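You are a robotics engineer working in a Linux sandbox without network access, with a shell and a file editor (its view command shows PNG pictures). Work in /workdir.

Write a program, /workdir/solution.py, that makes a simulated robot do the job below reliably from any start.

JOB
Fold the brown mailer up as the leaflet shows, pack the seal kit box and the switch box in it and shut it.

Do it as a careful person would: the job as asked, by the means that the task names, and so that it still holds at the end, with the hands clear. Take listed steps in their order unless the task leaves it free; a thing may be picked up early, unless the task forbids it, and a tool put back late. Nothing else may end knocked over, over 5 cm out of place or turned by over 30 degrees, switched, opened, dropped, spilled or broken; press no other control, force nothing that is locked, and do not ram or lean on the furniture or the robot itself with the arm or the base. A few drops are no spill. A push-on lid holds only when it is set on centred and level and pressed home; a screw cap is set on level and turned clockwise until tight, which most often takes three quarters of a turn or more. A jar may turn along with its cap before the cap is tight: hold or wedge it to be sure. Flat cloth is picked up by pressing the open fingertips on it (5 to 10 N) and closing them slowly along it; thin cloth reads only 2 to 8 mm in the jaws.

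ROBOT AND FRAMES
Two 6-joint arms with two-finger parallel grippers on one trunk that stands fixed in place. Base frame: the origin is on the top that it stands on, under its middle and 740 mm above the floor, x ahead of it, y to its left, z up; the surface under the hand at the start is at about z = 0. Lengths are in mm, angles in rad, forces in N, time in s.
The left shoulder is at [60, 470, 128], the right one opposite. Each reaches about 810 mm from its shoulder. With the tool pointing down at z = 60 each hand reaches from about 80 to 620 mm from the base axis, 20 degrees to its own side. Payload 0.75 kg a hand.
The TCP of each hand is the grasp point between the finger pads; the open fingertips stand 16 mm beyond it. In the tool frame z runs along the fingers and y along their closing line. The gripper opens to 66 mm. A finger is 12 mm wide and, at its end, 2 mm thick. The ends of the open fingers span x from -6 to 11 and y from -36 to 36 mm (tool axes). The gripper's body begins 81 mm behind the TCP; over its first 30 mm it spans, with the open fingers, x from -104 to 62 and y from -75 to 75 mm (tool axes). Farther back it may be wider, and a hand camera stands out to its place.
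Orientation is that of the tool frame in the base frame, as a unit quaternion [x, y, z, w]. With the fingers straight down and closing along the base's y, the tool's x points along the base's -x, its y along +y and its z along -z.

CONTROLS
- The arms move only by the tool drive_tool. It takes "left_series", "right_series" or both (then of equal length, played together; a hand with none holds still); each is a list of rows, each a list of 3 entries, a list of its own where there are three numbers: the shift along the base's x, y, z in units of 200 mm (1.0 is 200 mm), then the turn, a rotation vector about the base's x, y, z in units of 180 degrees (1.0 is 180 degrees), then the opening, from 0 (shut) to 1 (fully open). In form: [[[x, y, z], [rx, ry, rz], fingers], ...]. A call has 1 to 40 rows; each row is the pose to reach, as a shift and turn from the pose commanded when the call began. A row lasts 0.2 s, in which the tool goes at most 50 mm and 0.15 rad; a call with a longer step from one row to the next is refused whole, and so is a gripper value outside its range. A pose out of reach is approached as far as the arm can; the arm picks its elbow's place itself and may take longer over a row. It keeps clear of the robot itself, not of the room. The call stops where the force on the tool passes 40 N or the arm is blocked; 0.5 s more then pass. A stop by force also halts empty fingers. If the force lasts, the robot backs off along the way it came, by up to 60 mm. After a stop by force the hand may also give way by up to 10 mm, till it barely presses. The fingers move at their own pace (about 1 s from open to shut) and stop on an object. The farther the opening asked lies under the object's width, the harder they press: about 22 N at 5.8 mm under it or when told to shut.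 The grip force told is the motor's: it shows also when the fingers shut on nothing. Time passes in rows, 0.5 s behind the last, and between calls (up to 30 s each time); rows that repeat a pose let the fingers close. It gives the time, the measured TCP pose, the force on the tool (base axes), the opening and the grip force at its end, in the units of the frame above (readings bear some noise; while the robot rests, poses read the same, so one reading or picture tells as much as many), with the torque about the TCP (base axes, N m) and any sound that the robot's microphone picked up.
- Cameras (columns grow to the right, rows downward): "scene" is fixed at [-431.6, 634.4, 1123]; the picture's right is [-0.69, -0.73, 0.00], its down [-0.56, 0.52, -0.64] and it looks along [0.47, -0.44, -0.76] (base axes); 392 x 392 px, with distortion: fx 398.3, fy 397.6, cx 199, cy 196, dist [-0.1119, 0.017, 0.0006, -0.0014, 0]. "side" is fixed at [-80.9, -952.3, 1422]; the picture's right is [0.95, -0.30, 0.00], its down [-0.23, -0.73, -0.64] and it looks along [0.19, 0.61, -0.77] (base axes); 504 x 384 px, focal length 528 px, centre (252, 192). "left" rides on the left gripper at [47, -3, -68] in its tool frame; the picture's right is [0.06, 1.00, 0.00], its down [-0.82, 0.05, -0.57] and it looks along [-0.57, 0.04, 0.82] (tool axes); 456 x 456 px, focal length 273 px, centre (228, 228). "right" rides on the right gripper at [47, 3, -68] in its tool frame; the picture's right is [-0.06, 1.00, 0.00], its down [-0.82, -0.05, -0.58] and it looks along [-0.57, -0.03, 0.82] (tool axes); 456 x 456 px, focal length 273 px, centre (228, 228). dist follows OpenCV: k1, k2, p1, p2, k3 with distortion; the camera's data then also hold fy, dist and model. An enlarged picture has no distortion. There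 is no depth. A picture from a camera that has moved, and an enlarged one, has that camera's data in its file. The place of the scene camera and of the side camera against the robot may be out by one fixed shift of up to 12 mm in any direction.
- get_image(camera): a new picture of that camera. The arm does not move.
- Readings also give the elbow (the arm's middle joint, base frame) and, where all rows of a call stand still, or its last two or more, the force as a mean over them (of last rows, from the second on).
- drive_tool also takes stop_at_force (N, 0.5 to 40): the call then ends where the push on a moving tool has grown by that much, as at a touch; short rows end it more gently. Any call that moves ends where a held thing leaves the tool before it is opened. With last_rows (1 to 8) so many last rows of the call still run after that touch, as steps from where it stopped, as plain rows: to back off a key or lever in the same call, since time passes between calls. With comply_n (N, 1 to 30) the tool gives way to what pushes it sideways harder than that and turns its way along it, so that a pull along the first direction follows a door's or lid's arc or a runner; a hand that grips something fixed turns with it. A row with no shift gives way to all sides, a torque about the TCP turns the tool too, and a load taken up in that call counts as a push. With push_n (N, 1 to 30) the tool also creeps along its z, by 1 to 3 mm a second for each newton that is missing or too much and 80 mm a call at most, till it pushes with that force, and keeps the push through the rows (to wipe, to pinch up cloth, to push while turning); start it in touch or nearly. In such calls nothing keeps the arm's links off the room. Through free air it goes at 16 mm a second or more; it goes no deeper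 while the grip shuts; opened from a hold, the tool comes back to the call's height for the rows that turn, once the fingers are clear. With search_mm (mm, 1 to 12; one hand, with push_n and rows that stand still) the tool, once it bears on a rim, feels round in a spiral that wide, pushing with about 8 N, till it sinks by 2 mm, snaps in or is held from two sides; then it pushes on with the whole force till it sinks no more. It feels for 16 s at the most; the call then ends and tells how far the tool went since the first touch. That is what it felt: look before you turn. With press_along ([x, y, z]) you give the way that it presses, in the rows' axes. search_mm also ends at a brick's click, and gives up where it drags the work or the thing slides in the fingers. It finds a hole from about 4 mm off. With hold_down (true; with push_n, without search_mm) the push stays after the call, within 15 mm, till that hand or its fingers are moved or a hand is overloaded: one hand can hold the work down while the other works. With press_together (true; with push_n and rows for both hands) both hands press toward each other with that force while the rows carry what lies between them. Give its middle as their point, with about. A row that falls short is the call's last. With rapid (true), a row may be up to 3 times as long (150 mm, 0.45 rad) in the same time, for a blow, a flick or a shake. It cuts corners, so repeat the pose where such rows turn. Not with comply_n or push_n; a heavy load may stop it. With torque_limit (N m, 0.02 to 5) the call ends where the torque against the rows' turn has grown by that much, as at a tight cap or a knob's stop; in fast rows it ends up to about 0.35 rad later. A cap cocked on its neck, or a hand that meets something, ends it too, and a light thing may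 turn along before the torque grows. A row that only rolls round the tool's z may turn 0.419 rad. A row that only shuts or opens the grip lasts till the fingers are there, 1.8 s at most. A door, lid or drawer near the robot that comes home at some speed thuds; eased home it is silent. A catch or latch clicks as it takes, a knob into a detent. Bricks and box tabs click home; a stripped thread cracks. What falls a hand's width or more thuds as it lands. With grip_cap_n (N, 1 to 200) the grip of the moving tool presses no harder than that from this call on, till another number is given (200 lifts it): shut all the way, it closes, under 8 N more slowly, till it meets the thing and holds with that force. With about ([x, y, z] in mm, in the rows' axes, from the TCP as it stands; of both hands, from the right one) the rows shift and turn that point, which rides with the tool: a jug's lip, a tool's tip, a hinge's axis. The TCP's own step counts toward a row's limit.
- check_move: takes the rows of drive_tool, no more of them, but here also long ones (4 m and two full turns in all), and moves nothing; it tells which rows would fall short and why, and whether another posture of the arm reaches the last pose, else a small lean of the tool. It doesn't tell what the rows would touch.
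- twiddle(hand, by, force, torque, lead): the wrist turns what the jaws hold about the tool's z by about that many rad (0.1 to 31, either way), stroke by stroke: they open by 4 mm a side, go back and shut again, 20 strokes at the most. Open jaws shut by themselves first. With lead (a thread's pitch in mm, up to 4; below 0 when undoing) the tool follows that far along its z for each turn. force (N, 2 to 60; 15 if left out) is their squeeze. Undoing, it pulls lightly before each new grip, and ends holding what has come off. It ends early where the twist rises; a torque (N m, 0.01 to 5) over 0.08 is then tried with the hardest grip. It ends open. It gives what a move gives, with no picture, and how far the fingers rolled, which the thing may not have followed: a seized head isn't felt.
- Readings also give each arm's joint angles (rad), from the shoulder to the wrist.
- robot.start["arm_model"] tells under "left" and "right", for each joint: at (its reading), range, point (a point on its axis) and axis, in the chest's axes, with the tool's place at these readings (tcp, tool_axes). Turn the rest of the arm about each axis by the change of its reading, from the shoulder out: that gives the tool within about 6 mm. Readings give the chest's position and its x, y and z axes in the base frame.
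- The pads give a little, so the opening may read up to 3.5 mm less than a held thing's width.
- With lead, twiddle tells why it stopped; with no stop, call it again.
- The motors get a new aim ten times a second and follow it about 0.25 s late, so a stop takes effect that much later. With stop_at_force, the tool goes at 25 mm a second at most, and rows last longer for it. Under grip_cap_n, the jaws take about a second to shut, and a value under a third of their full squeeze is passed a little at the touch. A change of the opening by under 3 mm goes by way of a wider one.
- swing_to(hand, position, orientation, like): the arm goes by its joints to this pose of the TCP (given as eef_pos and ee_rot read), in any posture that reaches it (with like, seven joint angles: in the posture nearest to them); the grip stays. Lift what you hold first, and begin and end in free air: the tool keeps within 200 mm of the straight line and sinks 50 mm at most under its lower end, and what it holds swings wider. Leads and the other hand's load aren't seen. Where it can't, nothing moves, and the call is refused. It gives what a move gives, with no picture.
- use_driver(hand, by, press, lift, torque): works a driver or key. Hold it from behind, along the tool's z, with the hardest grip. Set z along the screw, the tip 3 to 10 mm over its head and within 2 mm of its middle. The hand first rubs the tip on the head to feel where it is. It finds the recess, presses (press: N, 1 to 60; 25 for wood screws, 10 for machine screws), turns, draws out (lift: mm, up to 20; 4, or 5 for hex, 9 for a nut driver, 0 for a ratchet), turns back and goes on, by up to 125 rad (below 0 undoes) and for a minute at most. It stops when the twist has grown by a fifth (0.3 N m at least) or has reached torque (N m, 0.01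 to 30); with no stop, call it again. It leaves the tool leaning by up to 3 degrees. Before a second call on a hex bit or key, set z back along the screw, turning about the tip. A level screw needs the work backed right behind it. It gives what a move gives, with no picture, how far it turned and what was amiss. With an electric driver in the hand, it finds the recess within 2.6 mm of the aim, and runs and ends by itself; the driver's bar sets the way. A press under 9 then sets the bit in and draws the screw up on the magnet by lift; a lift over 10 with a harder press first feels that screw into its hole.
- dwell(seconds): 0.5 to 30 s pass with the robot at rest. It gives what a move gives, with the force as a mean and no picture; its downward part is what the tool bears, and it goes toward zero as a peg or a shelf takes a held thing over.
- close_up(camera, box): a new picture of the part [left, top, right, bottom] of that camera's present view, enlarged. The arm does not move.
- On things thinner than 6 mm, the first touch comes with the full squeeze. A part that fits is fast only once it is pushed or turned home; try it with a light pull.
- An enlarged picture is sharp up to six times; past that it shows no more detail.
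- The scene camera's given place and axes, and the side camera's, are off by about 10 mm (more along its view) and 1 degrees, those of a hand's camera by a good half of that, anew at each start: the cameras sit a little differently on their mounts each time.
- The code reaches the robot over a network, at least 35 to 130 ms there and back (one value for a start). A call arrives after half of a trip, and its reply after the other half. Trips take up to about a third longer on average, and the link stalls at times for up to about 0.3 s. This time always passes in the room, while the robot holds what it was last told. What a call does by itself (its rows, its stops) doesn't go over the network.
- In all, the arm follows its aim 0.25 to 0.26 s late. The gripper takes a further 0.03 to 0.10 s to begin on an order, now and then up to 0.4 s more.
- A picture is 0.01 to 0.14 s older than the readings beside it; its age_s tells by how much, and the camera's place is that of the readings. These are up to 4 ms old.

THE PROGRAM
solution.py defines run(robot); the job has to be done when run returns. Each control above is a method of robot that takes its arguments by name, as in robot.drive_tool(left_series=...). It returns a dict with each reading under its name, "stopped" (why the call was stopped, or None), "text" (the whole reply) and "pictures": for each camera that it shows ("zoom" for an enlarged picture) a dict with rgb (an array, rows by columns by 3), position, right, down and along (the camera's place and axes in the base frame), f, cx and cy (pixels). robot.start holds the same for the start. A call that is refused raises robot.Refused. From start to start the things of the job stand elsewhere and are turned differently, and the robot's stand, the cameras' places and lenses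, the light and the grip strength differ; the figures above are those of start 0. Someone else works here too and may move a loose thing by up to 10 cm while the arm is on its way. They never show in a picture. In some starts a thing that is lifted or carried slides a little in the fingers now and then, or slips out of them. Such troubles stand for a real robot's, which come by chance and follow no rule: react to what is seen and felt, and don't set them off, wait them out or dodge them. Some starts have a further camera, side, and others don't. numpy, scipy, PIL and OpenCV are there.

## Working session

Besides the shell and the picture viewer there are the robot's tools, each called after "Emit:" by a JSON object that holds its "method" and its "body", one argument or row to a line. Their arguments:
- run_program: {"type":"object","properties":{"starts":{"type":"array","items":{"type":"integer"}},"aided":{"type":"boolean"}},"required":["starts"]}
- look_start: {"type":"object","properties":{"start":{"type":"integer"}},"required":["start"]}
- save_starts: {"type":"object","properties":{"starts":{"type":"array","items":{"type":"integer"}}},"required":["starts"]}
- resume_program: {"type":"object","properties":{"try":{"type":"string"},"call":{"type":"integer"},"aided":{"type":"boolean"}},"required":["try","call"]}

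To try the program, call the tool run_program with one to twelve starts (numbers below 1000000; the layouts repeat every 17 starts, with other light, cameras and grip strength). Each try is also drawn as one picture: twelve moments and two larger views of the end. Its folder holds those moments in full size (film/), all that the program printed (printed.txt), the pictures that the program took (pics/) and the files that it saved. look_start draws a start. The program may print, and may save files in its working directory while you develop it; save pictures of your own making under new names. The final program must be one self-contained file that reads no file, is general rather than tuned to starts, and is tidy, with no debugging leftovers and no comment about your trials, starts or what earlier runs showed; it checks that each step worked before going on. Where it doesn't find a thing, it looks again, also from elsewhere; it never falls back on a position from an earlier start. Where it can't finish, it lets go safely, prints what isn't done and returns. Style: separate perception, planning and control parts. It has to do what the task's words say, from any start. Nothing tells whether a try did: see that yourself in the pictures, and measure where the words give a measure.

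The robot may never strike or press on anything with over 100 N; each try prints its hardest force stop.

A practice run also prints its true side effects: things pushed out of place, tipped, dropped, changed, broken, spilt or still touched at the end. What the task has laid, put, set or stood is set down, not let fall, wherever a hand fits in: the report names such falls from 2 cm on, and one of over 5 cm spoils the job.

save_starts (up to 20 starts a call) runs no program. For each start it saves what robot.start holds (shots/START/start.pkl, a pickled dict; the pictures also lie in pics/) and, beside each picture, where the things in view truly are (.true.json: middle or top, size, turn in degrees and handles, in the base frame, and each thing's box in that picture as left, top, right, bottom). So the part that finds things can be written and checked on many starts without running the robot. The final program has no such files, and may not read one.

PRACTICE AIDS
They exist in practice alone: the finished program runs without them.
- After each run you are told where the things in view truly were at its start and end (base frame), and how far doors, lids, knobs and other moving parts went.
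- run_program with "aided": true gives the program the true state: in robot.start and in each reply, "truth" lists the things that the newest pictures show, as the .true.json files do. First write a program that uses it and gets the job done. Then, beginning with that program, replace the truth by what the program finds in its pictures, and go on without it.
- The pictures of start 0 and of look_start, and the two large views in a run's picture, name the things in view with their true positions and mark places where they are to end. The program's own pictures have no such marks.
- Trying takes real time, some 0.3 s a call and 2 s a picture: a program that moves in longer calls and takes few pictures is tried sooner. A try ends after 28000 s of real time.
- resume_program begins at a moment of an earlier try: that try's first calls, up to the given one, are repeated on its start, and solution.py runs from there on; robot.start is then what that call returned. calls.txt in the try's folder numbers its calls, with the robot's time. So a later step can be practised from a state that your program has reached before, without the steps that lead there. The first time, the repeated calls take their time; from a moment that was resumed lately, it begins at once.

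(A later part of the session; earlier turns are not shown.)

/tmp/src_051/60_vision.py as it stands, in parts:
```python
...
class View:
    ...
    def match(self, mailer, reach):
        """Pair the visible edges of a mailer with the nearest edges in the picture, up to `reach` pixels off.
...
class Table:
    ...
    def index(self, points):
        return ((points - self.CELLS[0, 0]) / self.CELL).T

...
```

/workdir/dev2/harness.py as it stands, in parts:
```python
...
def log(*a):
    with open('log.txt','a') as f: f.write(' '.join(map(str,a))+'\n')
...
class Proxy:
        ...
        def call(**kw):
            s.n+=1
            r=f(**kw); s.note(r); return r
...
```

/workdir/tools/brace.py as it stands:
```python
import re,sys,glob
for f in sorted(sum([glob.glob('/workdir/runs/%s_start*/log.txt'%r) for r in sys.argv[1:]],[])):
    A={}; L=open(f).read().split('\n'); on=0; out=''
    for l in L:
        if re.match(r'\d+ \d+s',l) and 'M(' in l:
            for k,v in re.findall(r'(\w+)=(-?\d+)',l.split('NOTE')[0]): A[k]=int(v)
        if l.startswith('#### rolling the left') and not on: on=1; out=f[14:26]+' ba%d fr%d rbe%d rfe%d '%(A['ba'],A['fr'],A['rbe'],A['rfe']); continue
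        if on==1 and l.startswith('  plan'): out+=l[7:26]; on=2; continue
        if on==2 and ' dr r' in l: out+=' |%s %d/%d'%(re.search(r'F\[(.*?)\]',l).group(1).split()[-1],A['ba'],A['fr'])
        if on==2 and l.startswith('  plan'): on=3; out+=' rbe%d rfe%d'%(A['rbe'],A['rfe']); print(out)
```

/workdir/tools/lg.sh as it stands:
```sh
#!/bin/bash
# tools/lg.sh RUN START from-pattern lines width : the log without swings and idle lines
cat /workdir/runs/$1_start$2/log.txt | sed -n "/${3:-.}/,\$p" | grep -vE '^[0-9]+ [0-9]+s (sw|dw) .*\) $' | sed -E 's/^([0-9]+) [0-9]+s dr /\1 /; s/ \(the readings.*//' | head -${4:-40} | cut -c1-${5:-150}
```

```bash
cd /workdir; cat > tools/tr.sh <<'E'
#!/bin/bash
# tools/tr.sh RUN : troubles, repeated steps, tight plans and odd looks of each start
cd /workdir; for d in runs/$1_start*; do echo "== ${d#runs/} $(tail -1 $d/log.txt | cut -c1-80)"; awk '/^####/{n=$0; sub(/ at call.*/,"",n); if(c[n]++ || n~/slid|bring|turn/) print "  "$0; h=substr(n,6)} /^  plan/{if(match($0,/ -[0-9]+ \{/)){m=substr($0,RSTART+1,RLENGTH-3)+0; if(m<-9&&!(h~/rolling the left/&&$0~/^  plan ..right/&&m>-14)) print "  "h substr($0,1,150)}} /^  look/{if($0~/share 0.[0-6]/) print "  "h" "substr($0,index($0,"|"))} /ELSEW|thud|efused/{print "  "substr($0,1,200)} !/^####|^  |^[0-9]|^DONE/{print "  "substr($0,1,160)}' $d/log.txt | head -${N:-8}; done
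E
chmod +x tools/tr.sh; tools/tr.sh 052; tools/lg.sh 052 48 'turning' 30 150; grep "  look" runs/052_start48/log.txt | cut -c1-100; python3 tools/brace.py 052 | cut -c1-130
```

```text
== 052_start34 DONE
  clearing the seal kit box away  plan ('left', 0)  -100 {'reach': -100} 0.0s
  #### sliding the blank into reach at call 205
== 052_start38 DONE
  lifting the right flap: a pose was out of reach
  #### lifting the right flap at call 464
== 052_start39 DONE
== 052_start40 DONE
  the tabs of the left wall did not click
  #### rolling the left wall at call 503
  the tabs of the left wall did not click
  #### rolling the left wall at call 554
  the tabs of the left wall did not click
  #### rolling the left wall at call 605
== 052_start43 DONE
== 052_start44 DONE
  #### sliding the blank into reach at call 194
  raising the back wall  plan ('right', 32, 1) flip -11 {'joints': -10, 'table': 5} 0.2s
== 052_start45 DONE
  #### sliding the blank into reach at call 196
== 052_start47 DONE
== 052_start48 FAILED turning the blank round keeps failing
  #### turning the blank round at call 172
  #### turning the blank round at call 199
  #### turning the blank round at call 226
  #### turning the blank round at call 253
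  FAILED turning the blank round keeps failing
== 052_start50 DONE
  packing the seal kit box: the seal kit box is not in the fingers
  #### packing the seal kit box at call 591
#### turning the blank round at call 172
  plan ('left', (205, -55), 0)  31 {} 0.1s
  plan ('right', 90.0)  24 {} 0.0s
173 r e3/1 F[ 0 1 -1] g0.0/24 M(252,-17,148) 
177 r e1/0 F[0 0 7] g0.0/24 M(252,-17,148) 
178 r e1/0 F[ 1 2 13] g0.0/25 M(252,-17,148) 
  plan ('left', (275, -45), 0)  27 {} 0.1s
179 l e3/1 F[ 0 1 -1] g0.0/25 M(252,-17,148) 
183 l e2/0 F[0 0 4] g0.0/24 M(252,-17,148) 
184 l e2/0 F[-1 -2 13] g0.0/24 M(252,-17,148) 
185 l e152/38 F[-1 3 1] g0.0/25 M(252,-20,142) 
186 l e4/1 F[-9 6 6] g0.0/24 M(252,-20,142) 
187 l e2/0 F[ 1 0 -2] g0.0/24 M(252,-20,142) 
188 r e2/0 F[ 0 0 -2] g0.0/24 M(251,-21,142) 
191 l e2/0 F[ 1 -1 1] g65.9/0 M(251,-21,142) 
195 r e2/0 F[1 4 2] g66.2/0 M(251,-21,142) 
  look M(258,-18,142)  | d(6.9,2.4,0.3)  share 0.81 0.6s
#### turning the blank round at call 199
  plan ('left', (205, -55), 270)  29 {} 0.1s
  plan ('right', 90.0)  24 {} 0.0s
200 r e3/0 F[2 2 0] g0.2/25 M(251,-21,142) 
204 r e1/0 F[-1 -2 8] g0.2/25 M(251,-21,142) 
205 r e1/0 F[0 0 9] g0.2/24 M(251,-21,142) 
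  plan ('left', (275, -45), 0)  27 {} 0.2s
206 l e6/1 F[-1 0 -2] g0.0/25 M(251,-21,142) 
210 l e2/0 F[0 1 4] g0.0/26 M(251,-21,142) 
211 l e1/0 F[ 0 0 20] g0.0/26 M(251,-21,142) 
212 l e152/38 F[-2 2 0] g0.0/27 M(251,-24,137) 
213 l e4/1 F[-7 5 3] g0.0/26 M(251,-24,137) 
214 l e1/0 F[ 1 -1 -2] g0.0/26 M(251,-24,137) 
  look M(259,-15,148) ri=-3 | d(6.8,2.4,0.2)  share 0.83 0.3s
  look M(258,-14,148)  | d(6.7,2.5,0.3)  share 0.82 0.3s
  look M(258,-18,142)  | d(6.9,2.4,0.3)  share 0.81 0.6s
  look M(258,-22,137) li=-3 ri=-2 | d(7.3,2.1,0.3)  share 0.83 0.6s
  look M(258,-24,132)  | d(6.5,2.7,0.3)  share 0.83 0.5s
  look M(252,-34,110)  | d(6.7,2.1,0.3)  share 0.84 0.7s
052_start34/ ba75 fr82 rbe78 rfe82 ('right', 4) flip - |2 75/82 |16 75/82 |14 77/81 |14 80/83 |15 83/86 |14 86/89 rbe85 rfe80
052_start38/ ba77 fr82 rbe78 rfe81 ('right', 7)  -12 { |2 77/82 |22 77/82 |21 78/82 |17 81/82 |16 84/82 |16 87/88 rbe81 rfe83
052_start39/ ba77 fr82 rbe78 rfe81 ('right', 4) flip - |2 77/82 |16 77/82 |15 77/82 |15 80/84 |15 83/87 |15 86/89 rbe90 rfe88
052_start40/ ba75 fr83 rbe77 rfe84 ('right', 7) flip - |2 75/83 |16 75/83 |14 78/83 |13 82/83 |15 86/86 |16 88/88 rbe77 rfe84
052_start43/ ba74 fr81 rbe77 rfe81 ('right', 7) flip - |2 74/81 |16 74/81 |15 76/81 |14 79/84 |11 82/87 |13 85/90 rbe89 rfe83
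052_start44/ ba77 fr77 rbe78 rfe82 ('right', 7) flip - |2 77/77 |17 77/77 |11 76/79 |10 80/81 |12 82/84 |11 85/87 rbe91 rfe88
052_start45/ ba79 fr83 rbe77 rfe81 ('right', 4) flip - |2 79/83 |16 79/83 |13 78/81 |15 81/81 |14 84/85 |13 86/88 rbe87 rfe86
052_start47/ ba78 fr80 rbe78 rfe81 ('right', 7) flip - |2 78/80 |17 78/80 |14 78/81 |15 82/83 |14 85/85 |14 87/88 rbe84 rfe81
052_start50/ ba76 fr81 rbe77 rfe82 ('right', 10) flip  |2 76/81 |17 76/81 |17 76/83 |13 79/83 |15 83/87 |15 87/89 rbe82 rfe82
```

View /workdir/runs/052_start40/film.png

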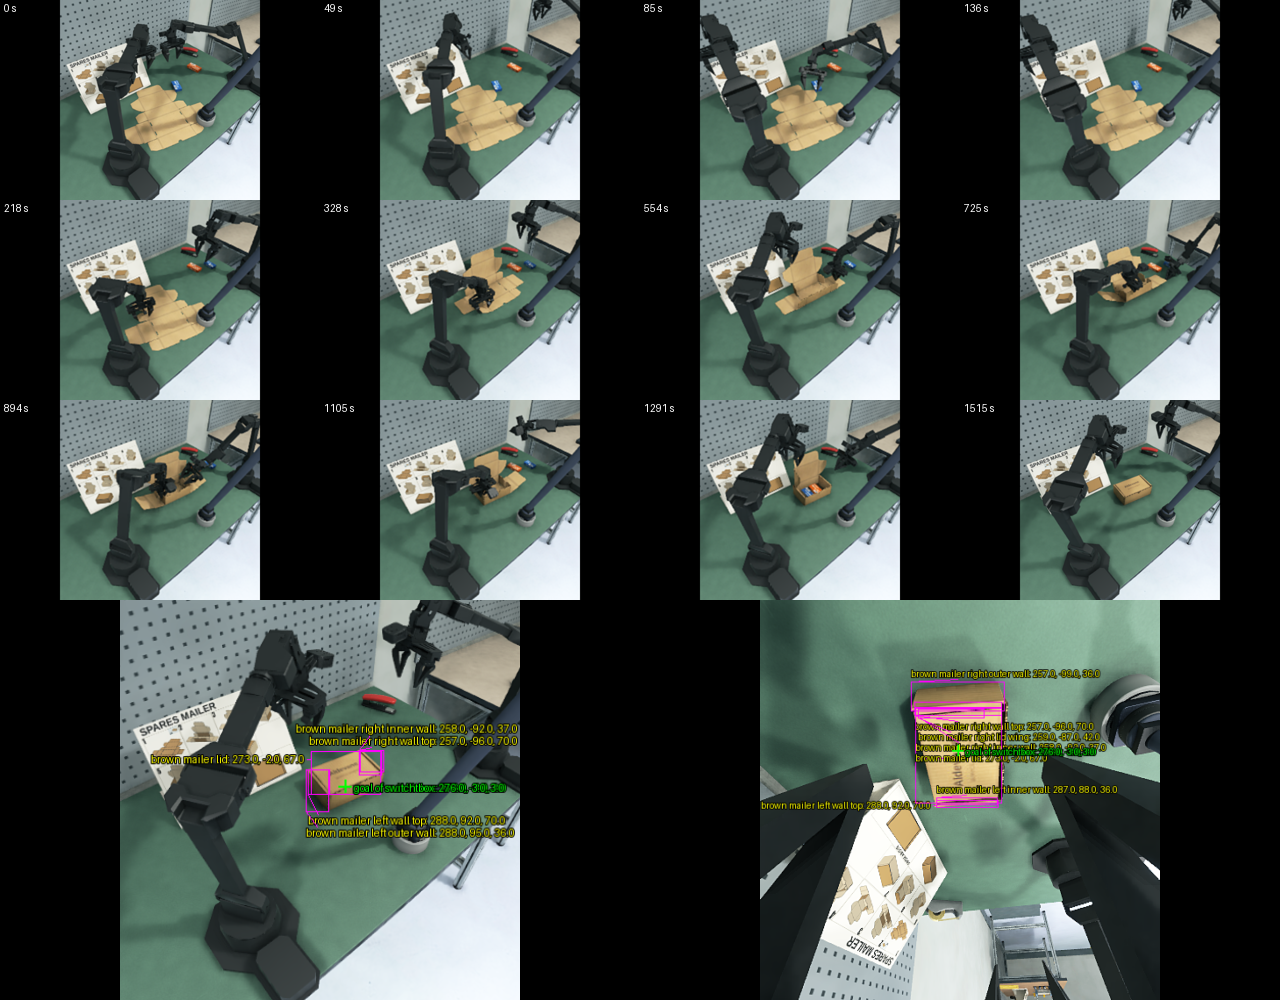

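```bash
cd /workdir; tools/lg.sh 052 40 'rolling the left' 400 150 | awk '/^####/{k++; n=0} {n++} k<=4 && (n==1 || (n>8 && n<21 && k<3) || (k==4 && n>8 && n<27) || /look/)' ; tools/lg.sh 052 38 'lifting the right' 22 330 | grep -E "plan|MISHAP|look"; grep -m1 "out of reach" runs/052_start38/log.txt | cut -c150-420
```

```text
#### rolling the left wall at call 454
  plan ('left', 1, -8, -30) flip -1 {'joints': 2, 'lid': 7, 'left wing': 7, 'front': 14} 0.8s
465 l e8/1 F[ 1 -3 2] g0.2/25 M(274,-8,-5) 
467 779s sw l e1/0 F[ 3 -2 -1] g0.2/25 M(274,-8,-5) lo=24
468 l e2/0 F[-3 7 4] g0.2/25 M(275,-17,-5) lo=8 lt=16 li=20 rbe=92 rfe=93
469 l e65/20 F[-2 4 0] g10.2/0 M(275,-18,-5) lt=1 li=5
470 l e2/0 F[-1 4 0] g65.7/0 M(275,-17,-5) lo=18
471 l e2/0 F[-2 4 0] g24.0/0 M(275,-17,-5) 
472 l e2/0 F[-3 4 0] g1.9/33 M(275,-17,-5) lfe=90
473 l e7/2 F[ 4 -15 -1] g2.7/33 M(274,-11,-6) lfe=87 rbe=85 rfe=82 ro=26
474 l e5/2 F[ 6 -18 -1] g3.6/33 M(273,-10,-6) ro=25
475 l e4/1 F[-2 2 2] g2.1/32 M(274,-8,-7) rbe=81 rfe=78 ro=20
476 l e4/1 F[-2 3 0] g2.1/33 M(274,-8,-7) 
  look M(272,-4,-6) ba=83 li=-3 tu=-6 fr=86 lw=3 lbe=76 lfe=86 lo=21 li=3 rbe=77 rfe=79 ro=22 | d(-2.1,3.4,0.8) tu=-6/-0 lw=3/-0 rfe=79/75 share 0.82 
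#### rolling the left wall at call 503
  plan ('left', 1, -8, -30) flip -0 {'joints': 2, 'left wing': 8, 'lid': 10, 'front': 14} 1.0s
514 l e2/0 F[-2 2 -2] g0.0/26 M(274,-7,-7) 
517 864s sw l e1/1 F[0 1 2] g0.0/26 M(274,-7,-7) lo=11
518 l e1/0 F[-3 1 1] g0.0/26 M(274,-7,-6) 
519 l e79/22 F[-2 2 0] g0.0/26 M(274,-7,-6) 
520 l e2/0 F[-2 4 2] g65.8/0 M(274,-7,-7) 
521 l e1/0 F[-3 4 -1] g24.3/0 M(274,-7,-7) 
522 l e3/1 F[-3 8 2] g1.8/33 M(275,-10,-5) lfe=93 lo=8 rw=1 rbe=91
523 l e5/2 F[ 4 -13 -2] g2.6/33 M(274,-6,-6) lfe=88 rbe=87
524 l e3/2 F[ 6 -15 -1] g3.5/33 M(273,-4,-6) rbe=85
525 l e1/1 F[-4 4 0] g1.7/33 M(274,-2,-6) rbe=82
526 l e1/0 F[-3 4 0] g1.7/34 M(274,-2,-6) 
  look M(271,-0,-6) ba=84 fr=85 lbe=75 lfe=86 lo=19 li=3 rbe=78 rfe=77 ro=22 | d(-2.5,3.1,0.8)  share 0.88 1.7s
#### rolling the left wall at call 554
  look M(274,2,-7) ba=84 fr=85 lbe=76 lfe=85 lo=12 li=3 rbe=77 rfe=79 ro=22 | d(-2.5,3.2,0.8)  share 0.89 1.7s
#### rolling the left wall at call 605
  plan ('left', 1, -8, -30) flip -1 {'joints': 2, 'left wing': 8, 'lid': 8, 'front': 14} 0.5s
616 l e3/0 F[ 0 -1 3] g0.1/26 M(276,-1,-7) 
620 l e3/0 F[-5 6 2] g0.1/25 M(276,-1,-7) lo=8 lt=4 li=7
621 l e86/22 F[-1 2 -2] g0.1/26 M(276,-2,-7) fr=88 lo=60 lt=10 li=13
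622 l e7/2 F[-2 3 3] g66.0/0 M(276,-2,-7) lbe=90 lfe=90 lo=89 lt=51 li=22
623 l e5/1 F[-2 3 3] g66.0/0 M(276,-2,-7) lt=58
624 l e5/2 F[ 2 -4 1] g27.1/0 M(276,-3,-7) lo=90 lt=99 li=58 NOTE ['stopped in row 17 (left hand): the held thing left the tool; the commanded pose is
625 1049s sw r e4/1 F[ 1 2 10] g52.1/0 M(276,-2,-7) li=60 rbe=82
627 l e4/0 F[-1 5 3] g24.5/2 M(276,-2,-7) 
628 l e4/0 F[-2 8 5] g22.5/33 M(276,-3,-7) li=63
629 l e5/1 F[ 3 -3 1] g15.8/27 M(276,-3,-7) lt=78 li=92
630 l e5/1 F[ 4 -6 -1] g11.8/28 M(276,-3,-7) lt=70 li=106
631 l e6/1 F[-2 4 2] g10.8/23 M(276,-2,-7) li=107 rfe=84
632 l e5/1 F[ 4 -8 3] g9.0/31 M(276,-2,-7) lt=73
633 l e5/1 F[ 7 -12  2] g10.3/33 M(275,-1,-7) lt=70 li=109 rbe=80 rfe=83
634 l e4/1 F[-4 9 6] g8.3/30 M(275,0,-7) lt=80 li=101 rfe=79
635 l e4/1 F[-3 9 5] g8.4/30 M(275,0,-7)  NOTE ['heard: click, click']
636 l e1/0 F[ 3 -4 0] g24.6/0 M(275,0,-7) 
  look M(272,2,-7) ba=90 fr=88 lbe=89 lfe=89 lo=89 lt=90 li=89 rbe=78 rfe=80 ro=21 ri=-2 | d(-2.9,3.3,0.8) lt=90/85 li=89/94 share 0.92 2.7s
  plan ('right', 1)  -2 {'shoulder': 1, 'things': 2} 0.1s
451 r e0/0 F[2 1 2] g0.2/18 M(276,-13,-2)  MISHAP a pose was out of reach NOTE ["right hand out of reach, approached as far as the arm can: row 3 (row 3: the arm would meet the robot's body; short by 7.0 mm and 0.0 rad)"]
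  look M(281,-7,-1) ba=76 fr=81 lbe=76 lfe=84 lo=31 rbe=76 rfe=82 | d(4.8,5.4,0.8)  share 0.89 0.6s
  plan ('right', -1)  -2 {'things': 0, 'shoulder': 2} 0.1s
  plan ('left', 15, -1)  24 {} 0.0s
ow 3 (row 3: the arm would meet the robot's body; short by 7.0 mm and 0.0 rad)"]
```

```bash
cd /workdir; ls; wc -l src/*; ls runs | tail -15; cat tools/mk2.sh; cat dev2/x4.py
```

```text
cal.pkl
dev
dev2
fits.pkl
pics
runs
shots
solution.py
src
start0
tools
view
   109 src/10_geometry.py
   115 src/20_mailer.py
   138 src/30_arm.py
   171 src/40_planner.py
   163 src/50_motion.py
   421 src/60_vision.py
   194 src/65_eyes.py
   269 src/70_paths.py
   639 src/80_job.py
  2219 total
050_start46
050_start47
050_start48
050_start49
051_start49
052_start34
052_start38
052_start39
052_start40
052_start43
052_start44
052_start45
052_start47
052_start48
052_start50
#!/bin/bash
cd /workdir; cat src/*.py dev2/harness.py "$@" > solution.py
def run(robot):
    if robot.start['time']>5: go_on(robot,'050_start49',553,'packing')
    else: staged(robot)
```

```bash
cd /workdir; cat src/80_job.py
```

```text
# =============================================================== the job

TRIES = 4
CARRY = 95.0
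Step = namedtuple('Step', 'name done action creases')


class Job:
    def __init__(self, robot):
        self.rig = Rig(robot)
        self.planner = self.rig.planner
        self.eyes = Eyes(self.rig)
        self.mailer = None
        self.guesses = []

    def expect(self, angles, place=None):
        """What the next look may show, the latest guess first."""
        guess = (self.guesses or [self.mailer])[0].bent(angles)
        self.guesses.insert(0, guess.placed(*place) if place else guess)

    def look(self, doubtful=()):
        """See how the mailer is now; boxes that lie in it have moved with it."""
        before, table = self.mailer, self.planner.table
        self.mailer = self.eyes.mailer(self.guesses + [before], doubtful)
        self.guesses = []
        for box in list(table.boxes.values()):
            if box.floor > 0 and is_packed(box, before):
                x, y, _ = self.mailer.at(*before.local((box.x, box.y, 0)))
                table.note(box._replace(x=x, y=y, yaw=box.yaw + self.mailer.yaw - before.yaw))

    def attempt(self, step):
        """Do a step and look at the outcome."""
        try:
            step.action()
        except Mishap as mishap:
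            print(f'{step.name}: {mishap}')
            self.withdraw()
        self.look(step.creases)

    def work(self):
        """Always do the first step that is not done, so that one which came undone is done again."""
        tries = Counter()
        while True:
            step = next((step for step in self.steps() if not step.done), None)
            if step is None:
                return
            tries[step.name] += 1
            if tries[step.name] > TRIES:
                raise Unfinished(f'{step.name} keeps failing')
            self.attempt(step)

    def remaining(self):
        if self.mailer is None or len(self.planner.table.boxes) < len(BOX_SIZES):
            return 'the whole job'
        return ', '.join(step.name for step in self.steps() if not step.done)

    def withdraw(self):
        """Let go of whatever the hands touch, and draw them back."""
        for hand, arm in self.rig.arms.items():
            self.rig.press(hand, 0)
            if self.rig.here(hand).P[2] < 260:
                for move in (lambda: self.let_go(hand, min(FULL_GAP, self.rig.gap(hand) + 16)),
                             lambda: self.lift_off(hand, 60)):
                    try:
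                        move()
                    except Mishap as mishap:
                        print(f'drawing back: {mishap}')

    def get_ready(self):
        for attempt in range(TRIES):
            try:
                self.mailer, views = self.eyes.calibrate(attempt)
                for name in BOX_SIZES:
                    self.find_box(name, spot_box(name, views, Table.CELLS, 0.0))
                self.look()
                return
            except Mishap as mishap:
                print(f'getting ready: {mishap}')
        raise Unfinished('the mailer and the boxes were not all found')

    def find_box(self, name, guess):
        """Look closely where a box is thought to be; if it is not there, look over the whole table."""
        for attempt in range(TRIES):
            box = guess and self.eyes.box(guess, self.mailer)
            if box:
                self.planner.table.note(box)
                return box
            guess = spot_box(name, self.eyes.survey(-0.25 * attempt), Table.CELLS, 0.0)
        raise Mishap(f'the {name} is not to be seen')

    def slide(self, plan, ways, newtons):
        """Press the fingertips on something, and draw it along."""
        rig, hand = self.rig, plan.hand
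        rig.grip(hand, ways[0].gap)
        self.approach(plan, shifted(ways[0], 50 * UP))
        rig.follow(hand, [shifted(ways[0], height * UP) for height in (14, 5, 0)])
        rig.press(hand, newtons)
        rig.follow(hand, ways[:1])
        rig.push(hand, newtons * (0.3 * unit(ways[-1].P - ways[-2].P) - UP))
        rig.follow(hand, ways[1:], step=8, turn=3)
        self.lift_off(hand, 60)

    def slide_box(self, box):
        goal = reachable_place(self.planner.table.without(box.name), box)
        heading = np.degrees(np.arctan2(*shoulder_offset(box)[::-1]))

        def path(hand, turn, lean):
            return [sliding_way((at.x, at.y, box_corners(at)[:, 2].max()), heading + turn, lean, 24, self.mailer)
                    for at in (box, goal)]

        plan = self.choose(product(SIGN, (0, 180), range(-45, 46, 15)), path, ('things',))
        self.slide(plan, path(*plan.option), 7)
        self.planner.table.note(goal)

    def slide_mailer(self, place):
        states = self.mailer.sliding_to(place)

        def path(hand, u, v, turn, every=3):
            return [sliding_way(state.at(u, v * SIGN[hand], CARD), state.yaw + turn, 0, FULL_GAP, state)
                    for state in states[:-1:every] + states[-1:]]

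        spots = ((60, 0), (60, 55), (120, 0), (0, 40)) if self.mailer['back'] < 8 else ((-15, 0), (-15, 30))
        plan = self.choose([(hand, *spot, turn) for hand, spot, turn in product(SIGN, spots, range(0, 360, 45))], path)
        self.expect({}, place)
        self.slide(plan, path(*plan.option, 1), 16)

    def turn_blank(self, pivot):
        """One hand pins the blank to the table, and the other draws it round that point."""
        blank = self.mailer
        states = blank.swivelling(pivot, -np.clip(blank.yaw, -76, 76))

        def is_handy(hand, spot, _):
            track = np.array([state.at(*spot, 0) for state in states])
            return self.planner.table.carries(track) and (SIGN[hand] * (track - blank.at(*pivot, 0))[:, 1]).min() > 60

        def path(hand, spot, turn, every=3):
            return [sliding_way(state.at(*spot, CARD), state.yaw + turn, 0, 0, state)
                    for state in states[:-1:every] + states[-1:]]

        spots = [(u, s * v) for u, v in ((205, 55), (205, 110), (275, 45), (30, 205), (-30, 205), (-95, 120)) for s in (1, -1)]
        options = [option for option in product(SIGN, spots, range(0, 360, 90)) if is_handy(*option)]
        hand = self.choose(options, path).hand
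        self.hold_down(OTHER[hand], *pivot, 8)
        plan = self.choose([option for option in options if option[0] == hand], path, (), True)
        self.expect({}, (states[-1].x, states[-1].y, states[-1].yaw))
        self.slide(plan, path(*plan.option, 1), 16)
        self.lift_off(OTHER[hand])

    def carry_mailer(self):
        """Take the mailer back to the work place by its standing front wall."""
        states = self.mailer.sliding_to(WORK_PLACE)

        def path(hand, v, slant, facing, every=3):
            grasp = Grasp('front', (-WALL_U - 46, v), 180 - slant * SIGN[hand], facing)
            ways = [pinch_way(state, grasp) for state in states[:-1:every] + states[-1:]]
            return [backed(ways[0], 70)] + ways

        plan = self.choose(product(SIGN, (-30, 30), (0, 15, 30), (1, -1)), path, ['front'])
        ways = path(*plan.option, 1)[1:]
        self.take_hold(plan, ways[0], 24)
        self.expect({}, WORK_PLACE)
        self.rig.follow(plan.hand, ways, step=10, turn=4)
        self.let_go(plan.hand)

    def move_box(self, box, stops_of):
        """Pick a box up and set it down; stops_of(turn) gives the places that it passes over, its goal last.

        A box that lies out of reach for this is slid nearer first.
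        """
        rig, table = self.rig, self.planner.table
        width = BOX_SIZES[box.name][1]

        def picking(hand, turn):
            return [box_way(box, turn, height, FULL_GAP, self.mailer) for height in (6, CARRY)]

        def path(hand, turn):
            stops = stops_of(turn)
            heights = [(box, 6), (box, CARRY)] + [(stop, CARRY) for stop in stops] + [(stops[-1], 6)]
            return [box_way(at, turn, height, width + 12, self.mailer) for at, height in heights]

        for _ in range(2):
            if self.planner.choose(product(SIGN, (0, 180)), picking, ('things',)).margin < -3:
                self.slide_box(box)
                box = self.find_box(box.name, table.boxes[box.name])
        plan = self.choose(product(SIGN, (0, 180)), path, ('things',))
        hand, turn = plan.option
        rig.open(hand)
        rig.travel(hand, box_way(box, turn, CARRY, FULL_GAP), plan.flipped, self.mailer)
        seen = fit_box(box, self.eyes.hand_view(hand))
        if seen is None or np.hypot(seen.x - box.x, seen.y - box.y) > 12:
            raise Mishap(f'the {box.name} has moved')
        box, stops = seen._replace(yaw=box.yaw + wrapped(seen.yaw - box.yaw, 180)), stops_of(turn)
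        goal = stops[-1]
        rig.follow(hand, [box_way(box, turn, height, width + 15) for height in (70, 40, 14, 5)])
        rig.grip(hand, 0, 18)
        rig.follow(hand, [box_way(at, turn, CARRY, 0) for at in (box, *stops)], step=25)
        if abs(rig.gap(hand) - width) > 6:
            raise Mishap(f'the {box.name} is not in the fingers')
        held = fit_box(goal._replace(floor=goal.floor + CARRY - 5), self.eyes.hand_view(hand)) or goal
        along = rig.here(hand).R[:, 0]
        slid = np.clip((held.x - goal.x, held.y - goal.y, 0) @ along, -8, 18) * along
        rig.follow(hand, [shifted(box_way(goal, turn, height, 0), -slid) for height in (CARRY, 70, 25, 10, 5)])
        rig.grip(hand, width + 9)
        table.note(goal)
        rig.follow(hand, [shifted(rig.here(hand), 115 * UP)], step=30)
        rig.open(hand)
        return fit_box(goal, self.eyes.hand_view(hand))

    def pack(self, name):
        """Lay a box in the mailer, lengthwise from front to back, beside the other one."""
        table, mailer = self.planner.table, self.mailer
        box = self.find_box(name, table.boxes[name])
        across = {other.name: mailer.local((other.x, other.y, 0))[1]
                  for other in table.boxes.values() if other is box or is_packed(other, mailer)}
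        own = np.sign(across.pop(name))
        side = -np.sign(*across.values()) if across else own

        def stops(turn):
            return [Box(name, *mailer.at(u, v, 0)[:2], mailer.yaw - turn, CARD) for u, v in ((-8, 230 * own), (4, 30 * side))]

        seen = self.move_box(box, stops)
        if seen is None:
            raise Mishap(f'the {name} is not where it was set down')
        table.note(seen)

    def clear_away(self, name, zone):
        """Move a box out of the room that the mailer needs."""
        table = self.planner.table
        box = self.find_box(name, table.boxes[name])
        if clearance(box, zone) <= 45:
            goal = parking_place(table.without(name), box, zone)
            self.move_box(box, lambda turn: [goal._replace(yaw=180 - turn)])
            self.find_box(name, goal)

    @staticmethod
    def fit(plan):
        if plan is None or plan.margin < -15:
            raise Mishap('no hand has room for this')
        return plan

    def choose(self, options, path_of, touched=(), beside_other=False):
        return self.fit(self.planner.choose(options, path_of, touched, beside_other))

    def approach(self, plan, w):
        """Go to where a hand starts its work, and make sure that the mailer has not been moved meanwhile."""
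        self.rig.travel(plan.hand, w, plan.flipped, self.mailer)
        if self.eyes.has_moved(self.mailer):
            raise Mishap('the mailer has moved')

    def take_hold(self, plan, w, opening, thickness=CARD):
        """Bring the open fingers over a panel along their own length, and pinch it."""
        rig, hand = self.rig, plan.hand
        w = w._replace(gap=opening)
        self.approach(plan, backed(w, 70))
        rig.follow(hand, [backed(w, 60), backed(w, 45), backed(w, 30), w], step=15)
        rig.grip(hand, 0)
        if not thickness / 3 < rig.gap(hand) < thickness + 3:
            raise Mishap('the card is not between the fingers')

    def let_go(self, hand, opening=20.0):
        self.rig.grip(hand, opening)
        self.rig.follow(hand, [backed(self.rig.here(hand), 70)])

    def lift_ear(self, ear):
        """Bend a flat ear up between the fingertips of one hand, so that a finger fits under it."""
        rig, s = self.rig, PANELS[ear].outward[1]

        def path(hand, facing):
            return [span_way(self.mailer, ear, facing, *key) for key in ((0, 4, 90), (-3, 0, 3), (22, 0, 4), (43, 0, 4))]

        plan = self.choose(product(SIGN, (1, -1)), path, (ear,))
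        hand, facing = plan.option
        self.approach(plan, span_way(self.mailer, ear, facing, -6, 6, 70))
        rig.follow(hand, [span_way(self.mailer, ear, facing, -6, 6, 30)])
        outer = rig.feel(hand, span_way(self.mailer, ear, facing, -6, 6, SPAN * sin(6)), fingertip(SPAN, -s * facing))
        inner = rig.feel(hand, span_way(self.mailer, ear, facing, 2, 2, CARD), fingertip(SPAN, s * facing))
        level = np.degrees((outer - inner - CARD + 0.6) / SPAN)

        def at(tilt, outward, height, gap=SPAN):
            return span_way(self.mailer, ear, facing, level + tilt, outward, inner + height, gap)

        for tilt, nudge, hover in ((28, -3, 3.8), (45, -7, 6.0)):
            rig.follow(hand, [at(-0.7, nudge + 11, z) for z in (14, 8, hover)])
            rig.follow(hand, [at(-0.7, nudge, hover)], step=2)
            rig.press(hand, 20)
            rig.follow(hand, [at(0, nudge, 3)])
            rig.follow(hand, [at(0, nudge, 3, SPAN - 7)], grip_cap_n=5)
            rig.follow(hand, [at(a, nudge, 3 + 1.5 * sin(a), SPAN - 7 - 0.2 * a) for (a,) in tween([[0], [tilt]], 3)[1:]])
            rig.press(hand, 0)
            rig.follow(hand, [at(tilt, nudge, 8, FULL_GAP)])
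            rig.follow(hand, [at(tilt, nudge + 2, 30, FULL_GAP)])
        rig.follow(hand, [at(0, 2, 80, FULL_GAP)])
        self.expect({ear: 22})

    def raise_wall(self, end):
        """Raise the front or back wall by one of its ears, and bend it on till it stands by itself."""
        rig = self.rig
        side = self.fit(plan_raising(self.planner, self.mailer, end)).hand
        ear = f'{side} {end} ear'
        for _ in range(2):
            if self.mailer[ear] < 13 and self.mailer[end] < 12:
                self.lift_ear(ear)
                self.look([ear])
        plan = self.fit(plan_raising(self.planner, self.mailer, end, [side], (32, 36, 40, 45, 50)))
        lifting, bending, standing = raising_ways(self.mailer, end, *plan.option)
        self.take_hold(plan, lifting[0], FULL_GAP)
        self.expect({end: 25, ear: 20})
        rig.follow(side, lifting)
        self.expect({end: 85, ear: 0}, WORK_PLACE)
        if np.linalg.norm(bending[0].P - lifting[-1].P) > 15:
            rig.follow(side, [shifted(lifting[-1], 15 * UP), shifted(bending[0], 15 * UP)], step=12, turn=4)
        rig.follow(side, bending)
        rig.wait(25)
        rig.follow(side, standing)
        self.let_go(side)

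    def fold_ear(self, side, end):
        ear = f'{side} {end} ear'
        creases, start = (end, ear), (self.mailer[end], self.mailer[ear])
< truncated lines 321-352 >
...g.follow(hand, ways)
        self.rig.press(hand, newtons)
        self.rig.follow(hand, ways[-1:])

    def lift_off(self, hand, height=130.0, back=0.0):
        self.rig.press(hand, 0)
        self.rig.follow(hand, [shifted(backed(self.rig.here(hand), back), height * UP)], step=30)

    def hold_front(self, hand):
        """Pinch the front wall from above, on the hand's own side; gives the waypoint."""
        s = SIGN[hand]

        def path(hand, slant, facing):
            w = pinch_way(self.mailer, Grasp('front', (-WALL_U - 46, 35 * s), 180 - s * slant, facing))
            return [backed(w, 70), w]

        plan = self.choose(product([hand], (15, 25, 35), (1, -1)), path, ['front'])
        w = path(*plan.option)[1]
        self.take_hold(plan, w, 24)
        return w

    def lift_flap(self, side):
        """One hand tips the mailer back, so that the other gets under a flat side flap and bends it up."""
        rig, holder, outward = self.rig, OTHER[side], self.mailer.axes[:, 1] * SIGN[side]

        def path(hand, facing):
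            return [roll_way(self.mailer, side, facing, 0, -34, *key) for key in tween(FLAP_UP, 5)]

        plan = self.choose(product([side], (1, -1)), path, [f'{side} inner'])
        ways, edge = path(*plan.option), flap_edge(self.mailer, side, -34)
        under = way((*edge[:2], 4.5), ways[0].R, 0)
        rig.grip(side, 0)
        rig.travel(side, shifted(under, 30 * outward + 50 * UP), plan.flipped, self.mailer)
        rig.follow(side, [shifted(under, 22 * outward + 8 * UP), shifted(under, 14 * outward)])
        hold = self.hold_front(holder)
        rig.follow(holder, [turned_about(hold, self.mailer.at(WALL_U, 0, 0), self.mailer.axes[:, 1], 10)], step=5)
        rig.follow(side, [shifted(under, -5 * outward), shifted(under, 14 * UP - 6 * outward)], step=6)
        rig.follow(holder, [hold], step=5)
        rig.press(holder, 12)
        rig.follow(holder, [hold])
        self.expect({f'{side} outer': 26})
        rig.follow(side, ways[2:], step=10)
        rig.wait(5)
        rig.follow(side, [shifted(ways[-1], 70 * outward)])
        rig.press(holder, 0)
        self.let_go(holder)

    def brace(self, hand):
        """Bear down on both ears of one side and draw them together: that sets both end walls upright."""
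        rig, ears = self.rig, [f'{hand} {end} ear' for end in END]
        upright = self.mailer.bent({'back': 91, 'front': 91, **dict.fromkeys(ears, 87)})
        narrowed = np.clip(FULL_GAP - (177 - self.mailer['back'] - self.mailer['front']), 35, 52)

        def path(hand, slope):
            lowering = [brace_way(self.mailer, hand, slope, FULL_GAP, lift) for lift in (60, 8, 0)]
            return lowering + [brace_way(upright, hand, slope, narrowed)]

        plan = self.choose(product([hand], (4, 7, 10)), path, ears)
        *lowering, first, last = path(*plan.option)
        rig.open(hand)
        self.approach(plan, lowering[0])
        rig.follow(hand, lowering + [first], step=12)
        rig.press(hand, 19)
        rig.follow(hand, [first])
        for share in (0.25, 0.5, 0.75, 1):
            rig.follow(hand, [shifted(first, share * (last.P - first.P))._replace(gap=first.gap + share * (last.gap - first.gap))],
                       grip_cap_n=200, loose=True)
        return upright

    def hold_side(self, hand):
        """Pinch the finished side wall from above and bear down on it."""
        def path(hand, facing, lean):
            w = clamp_way(self.mailer, hand, facing, lean, -26, 90, 26, 10)
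            return [backed(w, 70), w]

        plan = self.choose(product([hand], (1, -1), (-12, -8, 8, 12)), path, [f'{hand} {part}' for part in SIDE_PARTS])
        w = path(*plan.option)[1]
        self.take_hold(plan, w, 30, 10)
        self.rig.press(hand, 14)
        self.rig.follow(hand, [w._replace(gap=0)])

    def roll_wall(self, side):
        """Raise a side wall over the ears, roll its inner half down, and press the tabs into their slots."""
        rig, holder = self.rig, OTHER[side]
        if is_rolled(self.mailer, holder):
            self.hold_side(holder)
            mailer = self.mailer
        else:
            mailer = self.brace(holder)
        outward = mailer.axes[:, 1] * SIGN[side]
        half_rolled = sum(mailer[f'{side} {part}'] for part in ('outer', 'top', 'inner')) > 105

        def along(way_of, grip, keys, step=5):
            return [way_of(mailer, side, *grip, *key) for key in tween(keys, step)]

        def path(hand, *grip):
            rising = (propping_way, grip, PROPPING) if half_rolled else (roll_way, grip, ROLL_UP + ROLL_OVER[1:])
            rocked = clamp_way(side_wall_state(mailer, side, 90, 180), side, *grip, 93, 45, 9)
            return along(*rising, 70) + along(roll_down_way, grip, ROLL_DOWN, 70) + [rocked]

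        plan = self.choose(product([side], [1], range(-16, -5, 2), (-30, -26)), path,
                           [f'{side} {part}' for part in SIDE_PARTS], True)
        grip = plan.option[1:]
        propping, closing = along(propping_way, grip, PROPPING), along(roll_down_way, grip, ROLL_DOWN)
        beside = shifted(propping[0], 25 * outward + 5 * UP)
        if half_rolled:
            rig.open(side)
            rig.travel(side, shifted(beside, 25 * outward + 45 * UP), plan.flipped, mailer)
            ways = [beside] + propping
        else:
            edge = flap_edge(mailer, side, grip[2])
            ways = along(roll_way, grip, ROLL_UP)
            ways = [w for w in ways[:-1] if flap_edge(w.mailer, side, 0)[2] > edge[2] - 8] + along(roll_way, grip, ROLL_OVER)
            self.reach_under(plan, way((*edge[:2], max(edge[2] - 14, 5)), ways[0].R, 0), outward, mailer)
        self.expect({f'{side} outer': 48, f'{side} top': 50, f'{side} inner': 45})
        rig.heard = ''
        rig.follow(side, ways, step=10, loose=True)
        rig.follow(side, closing, loose=True)
        if self.seat_tabs(side, lambda elevation, gap: clamp_way(mailer, side, *grip, elevation, 45, gap)):
            self.expect({'back': 89, 'front': 89, **{f'{side} {part}': 90 for part in SIDE_PARTS}})
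            self.level_top(side, outward)
        else:
            print(f'the tabs of the {side} wall did not click')
            rig.follow(side, closing[::-1] + propping[::-1] + [beside, shifted(beside, 25 * outward + 45 * UP)], loose=True)
        rig.press(holder, 0)
        if is_rolled(self.mailer, holder):
            self.let_go(holder, 30)
        else:
            self.lift_off(holder, 60)

    def reach_under(self, plan, under, outward, mailer):
        """Closed fingers come in from the side, under the edge of a flap."""
        self.rig.grip(plan.hand, 0)
        self.rig.travel(plan.hand, shifted(under, 30 * outward + 50 * UP), plan.flipped, mailer)
        self.rig.follow(plan.hand, [shifted(under, out * outward + up * UP) for out, up in ((18, 3), (6, 0), (-7, 0))], step=8)

    def seat_tabs(self, side, clamp):
        """Rock the squeezing fingers so that the tabs ride over the floor; whether they click into their slots."""
        rig = self.rig
        rig.grip(side, 0)
        for elevation in (85, 82, 88, 93) * TRIES:
            if rig.heard.count('click') < 2 and (elevation < 90 or rig.gap(side) < 9.8):
                rig.follow(side, [clamp(elevation, rig.gap(side))._replace(gap=0)], hold=1, loose=True)
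        rig.follow(side, [clamp(88, rig.gap(side))._replace(gap=24)], hold=1, loose=True)
        return 'click' in rig.heard

    def level_top(self, side, outward):
        """From astride a rolled wall, press its top down with closed fingers."""
        rig = self.rig
        w = rig.here(side)
        top = way((*(w.P - 2.0 * outward)[:2], WALL_TOP + CARD / 2), w.R, 0)
        rig.follow(side, [shifted(top, 12 * UP)._replace(gap=24)], loose=True)
        rig.grip(side, 0)
        rig.follow(side, [shifted(top, 3 * UP)])
        rig.press(side, 16)
        rig.follow(side, [top], hold=1)
        self.lift_off(side, 40)

    def steady(self, hand):
        """From the side, closed fingers bear on the top of a side wall, out of the way of wings and lid."""
        s = SIGN[hand]

        def path(hand, slope, facing):
            R = self.mailer.axes @ aim((0, s * cos(slope), sin(slope)), facing * UP)
            return [way(self.mailer.at(-32, 92 * s, WALL_TOP + 6 + lift), R, 0, self.mailer) for lift in (60, 14, 5, 0)]

        plan = self.choose(product([hand], (32, 38), (1, -1)), path, [f'{hand} {part}' for part in SIDE_PARTS])
        ways = path(*plan.option)
        self.rig.grip(hand, 0)
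        self.approach(plan, ways[0])
        self.rig.follow(hand, ways)
        self.rig.press(hand, 14)
        self.rig.follow(hand, ways[-1:])

    def bend(self, side, grasps, creases, keys, rest):
        """Pinch a flap of the lid, lead it through the key angles, let the crease set, and bring it to rest."""
        keys = [[self.mailer[crease] for crease in creases]] + keys

        def path(hand, grasp):
            ways = fold_ways(self.mailer, grasp, creases, keys, 14)
            return [backed(ways[0], 60)] + ways

        self.steady(OTHER[side])
        plan = self.choose(product([side], grasps), path, [grasps[0].panel], True)
        grasp = plan.option[1]
        ways = fold_ways(self.mailer, grasp, creases, keys)
        self.take_hold(plan, ways[0], 30)
        self.expect(dict(zip(creases, rest)))
        self.rig.follow(side, ways)
        self.rig.wait(18)
        self.rig.follow(side, fold_ways(self.mailer, grasp, creases, [keys[-1], rest]))
        self.let_go(side)
        self.lift_off(OTHER[side], 45, 50)

    def fold_wing(self, side):
        grasps = [wing_grasp(side, 80, 44, slant, facing) for slant, facing in product((45, 52, 60), (1, -1))]
        lid = self.mailer['lid']
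        self.bend(side, grasps, ('lid', f'{side} wing', 'tuck'), [(max(lid, 12), 90, 0), (max(lid, 22), 155, -12)], (lid + 3, 96, 0))

    def fold_tuck(self):
        side, lid = 'left' if self.mailer.y > 0 else 'right', self.mailer['lid']
        grasps = [tuck_grasp(side, slant, facing) for slant, facing in product((25, 35, 45, 60), (1, -1))]
        self.bend(side, grasps, ('lid', 'tuck'), [(min(lid + 8, 30), 100)], (min(lid, 35), 60))

    def shut_lid(self):
        """Bring the lid down by its tuck, squeeze the tuck in behind the front wall, and press the lid home."""
        rig, mailer = self.rig, self.mailer
        now = mailer['lid'] + mailer['back'] - 90
        keys = [key for key in tween(TUCKING, 4) if key[0] >= min(now, 50) - 4]

        def path(hand, *grip, every=3):
            ways = [tucking_way(mailer, hand, *grip, *key) for key in keys[::every]]
            return [backed(ways[0], 50)._replace(mailer=mailer)] + ways + [shutting_way(mailer, hand, *grip, *key) for key in SHUTTING]

        plan = self.choose(product(SIGN, (1, -1), (14, 20, 26)), path, ('tuck', 'lid'))
        hand = plan.hand
        self.steady(OTHER[hand])
        above, *ways = path(*plan.option, every=1)[:-len(SHUTTING)]
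        rig.grip(hand, above.gap)
        rig.travel(hand, above, plan.flipped, mailer)
        self.expect({'lid': 45, 'tuck': 65})
        for stretch in range(0, len(ways), 4):
            rig.follow(hand, ways[stretch:stretch + 4], step=8, loose=True)
        rig.follow(hand, [shutting_way(mailer, *plan.option, *SHUTTING[0], gap) for (gap,) in tween([[ways[-1].gap], [FULL_GAP]], 5)], loose=True)
        self.expect({'back': 90, 'lid': 88, 'tuck': 90, 'left wing': 92, 'right wing': 92})
        ways = [shutting_way(mailer, *plan.option, *key) for key in tween(SHUTTING, 3)]
        rig.follow(hand, ways, step=6)
        rig.press(hand, 10)
        rig.follow(hand, ways[-1:])
        rig.wait(30)
        self.lift_off(OTHER[hand], 45, 50)
        self.lift_off(hand, 80)

    def placing_steps(self):
        """The steps that bring the flat blank, and the boxes round it, to where the folding can begin."""
        blank, boxes = self.mailer, self.planner.table.boxes
        table = self.planner.table.without(*boxes)
        if abs(wrapped(blank.yaw)) > 42:
            pivot = turning_pivot(table, blank)
            course = blank.swivelling(pivot, -blank.yaw)
            moving = Step('turning the blank round', False, partial(self.turn_blank, pivot), [])
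        else:
            place = starting_place(Planner(self.rig.arms, table), blank)
            course = blank.sliding_to(place)
            moving = Step('sliding the blank into reach', is_at(blank, place, 1, 1), partial(self.slide_mailer, place), [])
        zone = folding_zone(course)
        for name in sorted(boxes, key=lambda name: abs(np.linalg.norm(shoulder_offset(boxes[name])) - 380)):
            yield Step(f'clearing the {name} away', clearance(boxes[name], zone) > 45, partial(self.clear_away, name, zone), [])
        yield moving

    def steps(self):
        """The steps in their order, each with whether it is done as things now stand."""
        mailer, boxes = self.mailer, self.planner.table.boxes
        if mailer['back'] < 8:
            yield from self.placing_steps()
        shut = mailer['lid'] + mailer['back'] > 174
        for end in END:
            yield Step(f'raising the {end} wall', mailer[end] > 64, partial(self.raise_wall, end),
                       [end] + [f'{side} {end} ear' for side in SIGN])
            move = self.carry_mailer if mailer['front'] > 64 else partial(self.slide_mailer, WORK_PLACE)
            yield Step('bringing the mailer back', is_at(mailer, WORK_PLACE, 36, 12) or mailer['lid'] > 30, move, [])
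        for end, side in product(END, SIGN):
            ear = f'{side} {end} ear'
            yield Step(f'folding the {ear} in', mailer[ear] > 62 or is_rolled(mailer, side),
                       partial(self.fold_ear, side, end), [ear])
        for side in SIGN:
            yield Step(f'lifting the {side} flap', flap_edge(mailer, side, 0)[2] > 30 or is_rolled(mailer, side),
                       partial(self.lift_flap, side), [f'{side} outer'])
        for side in SIGN:
            yield Step(f'rolling the {side} wall', is_rolled(mailer, side), partial(self.roll_wall, side),
                       [f'{side} outer', f'{side} inner'])
        for name in BOX_SIZES:
            yield Step(f'packing the {name}', is_packed(boxes[name], mailer), partial(self.pack, name), [])
        for side in SIGN:
            wing = f'{side} wing'
            yield Step(f'folding the {wing} in', shut or mailer[wing] > 82, partial(self.fold_wing, side), ['lid', wing])
        yield Step('folding the tuck in', mailer['tuck'] > 45, self.fold_tuck, ['lid', 'tuck'])
        yield Step('shutting the lid', shut, self.shut_lid, ['lid', 'tuck'])


def run(robot):
    job = Job(robot)
    try:
        job.get_ready()
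        job.work()
    except (Mishap, Unfinished) as trouble:
        job.withdraw()
        print(f'Given up: {trouble}. Not done: {job.remaining()}.')
```

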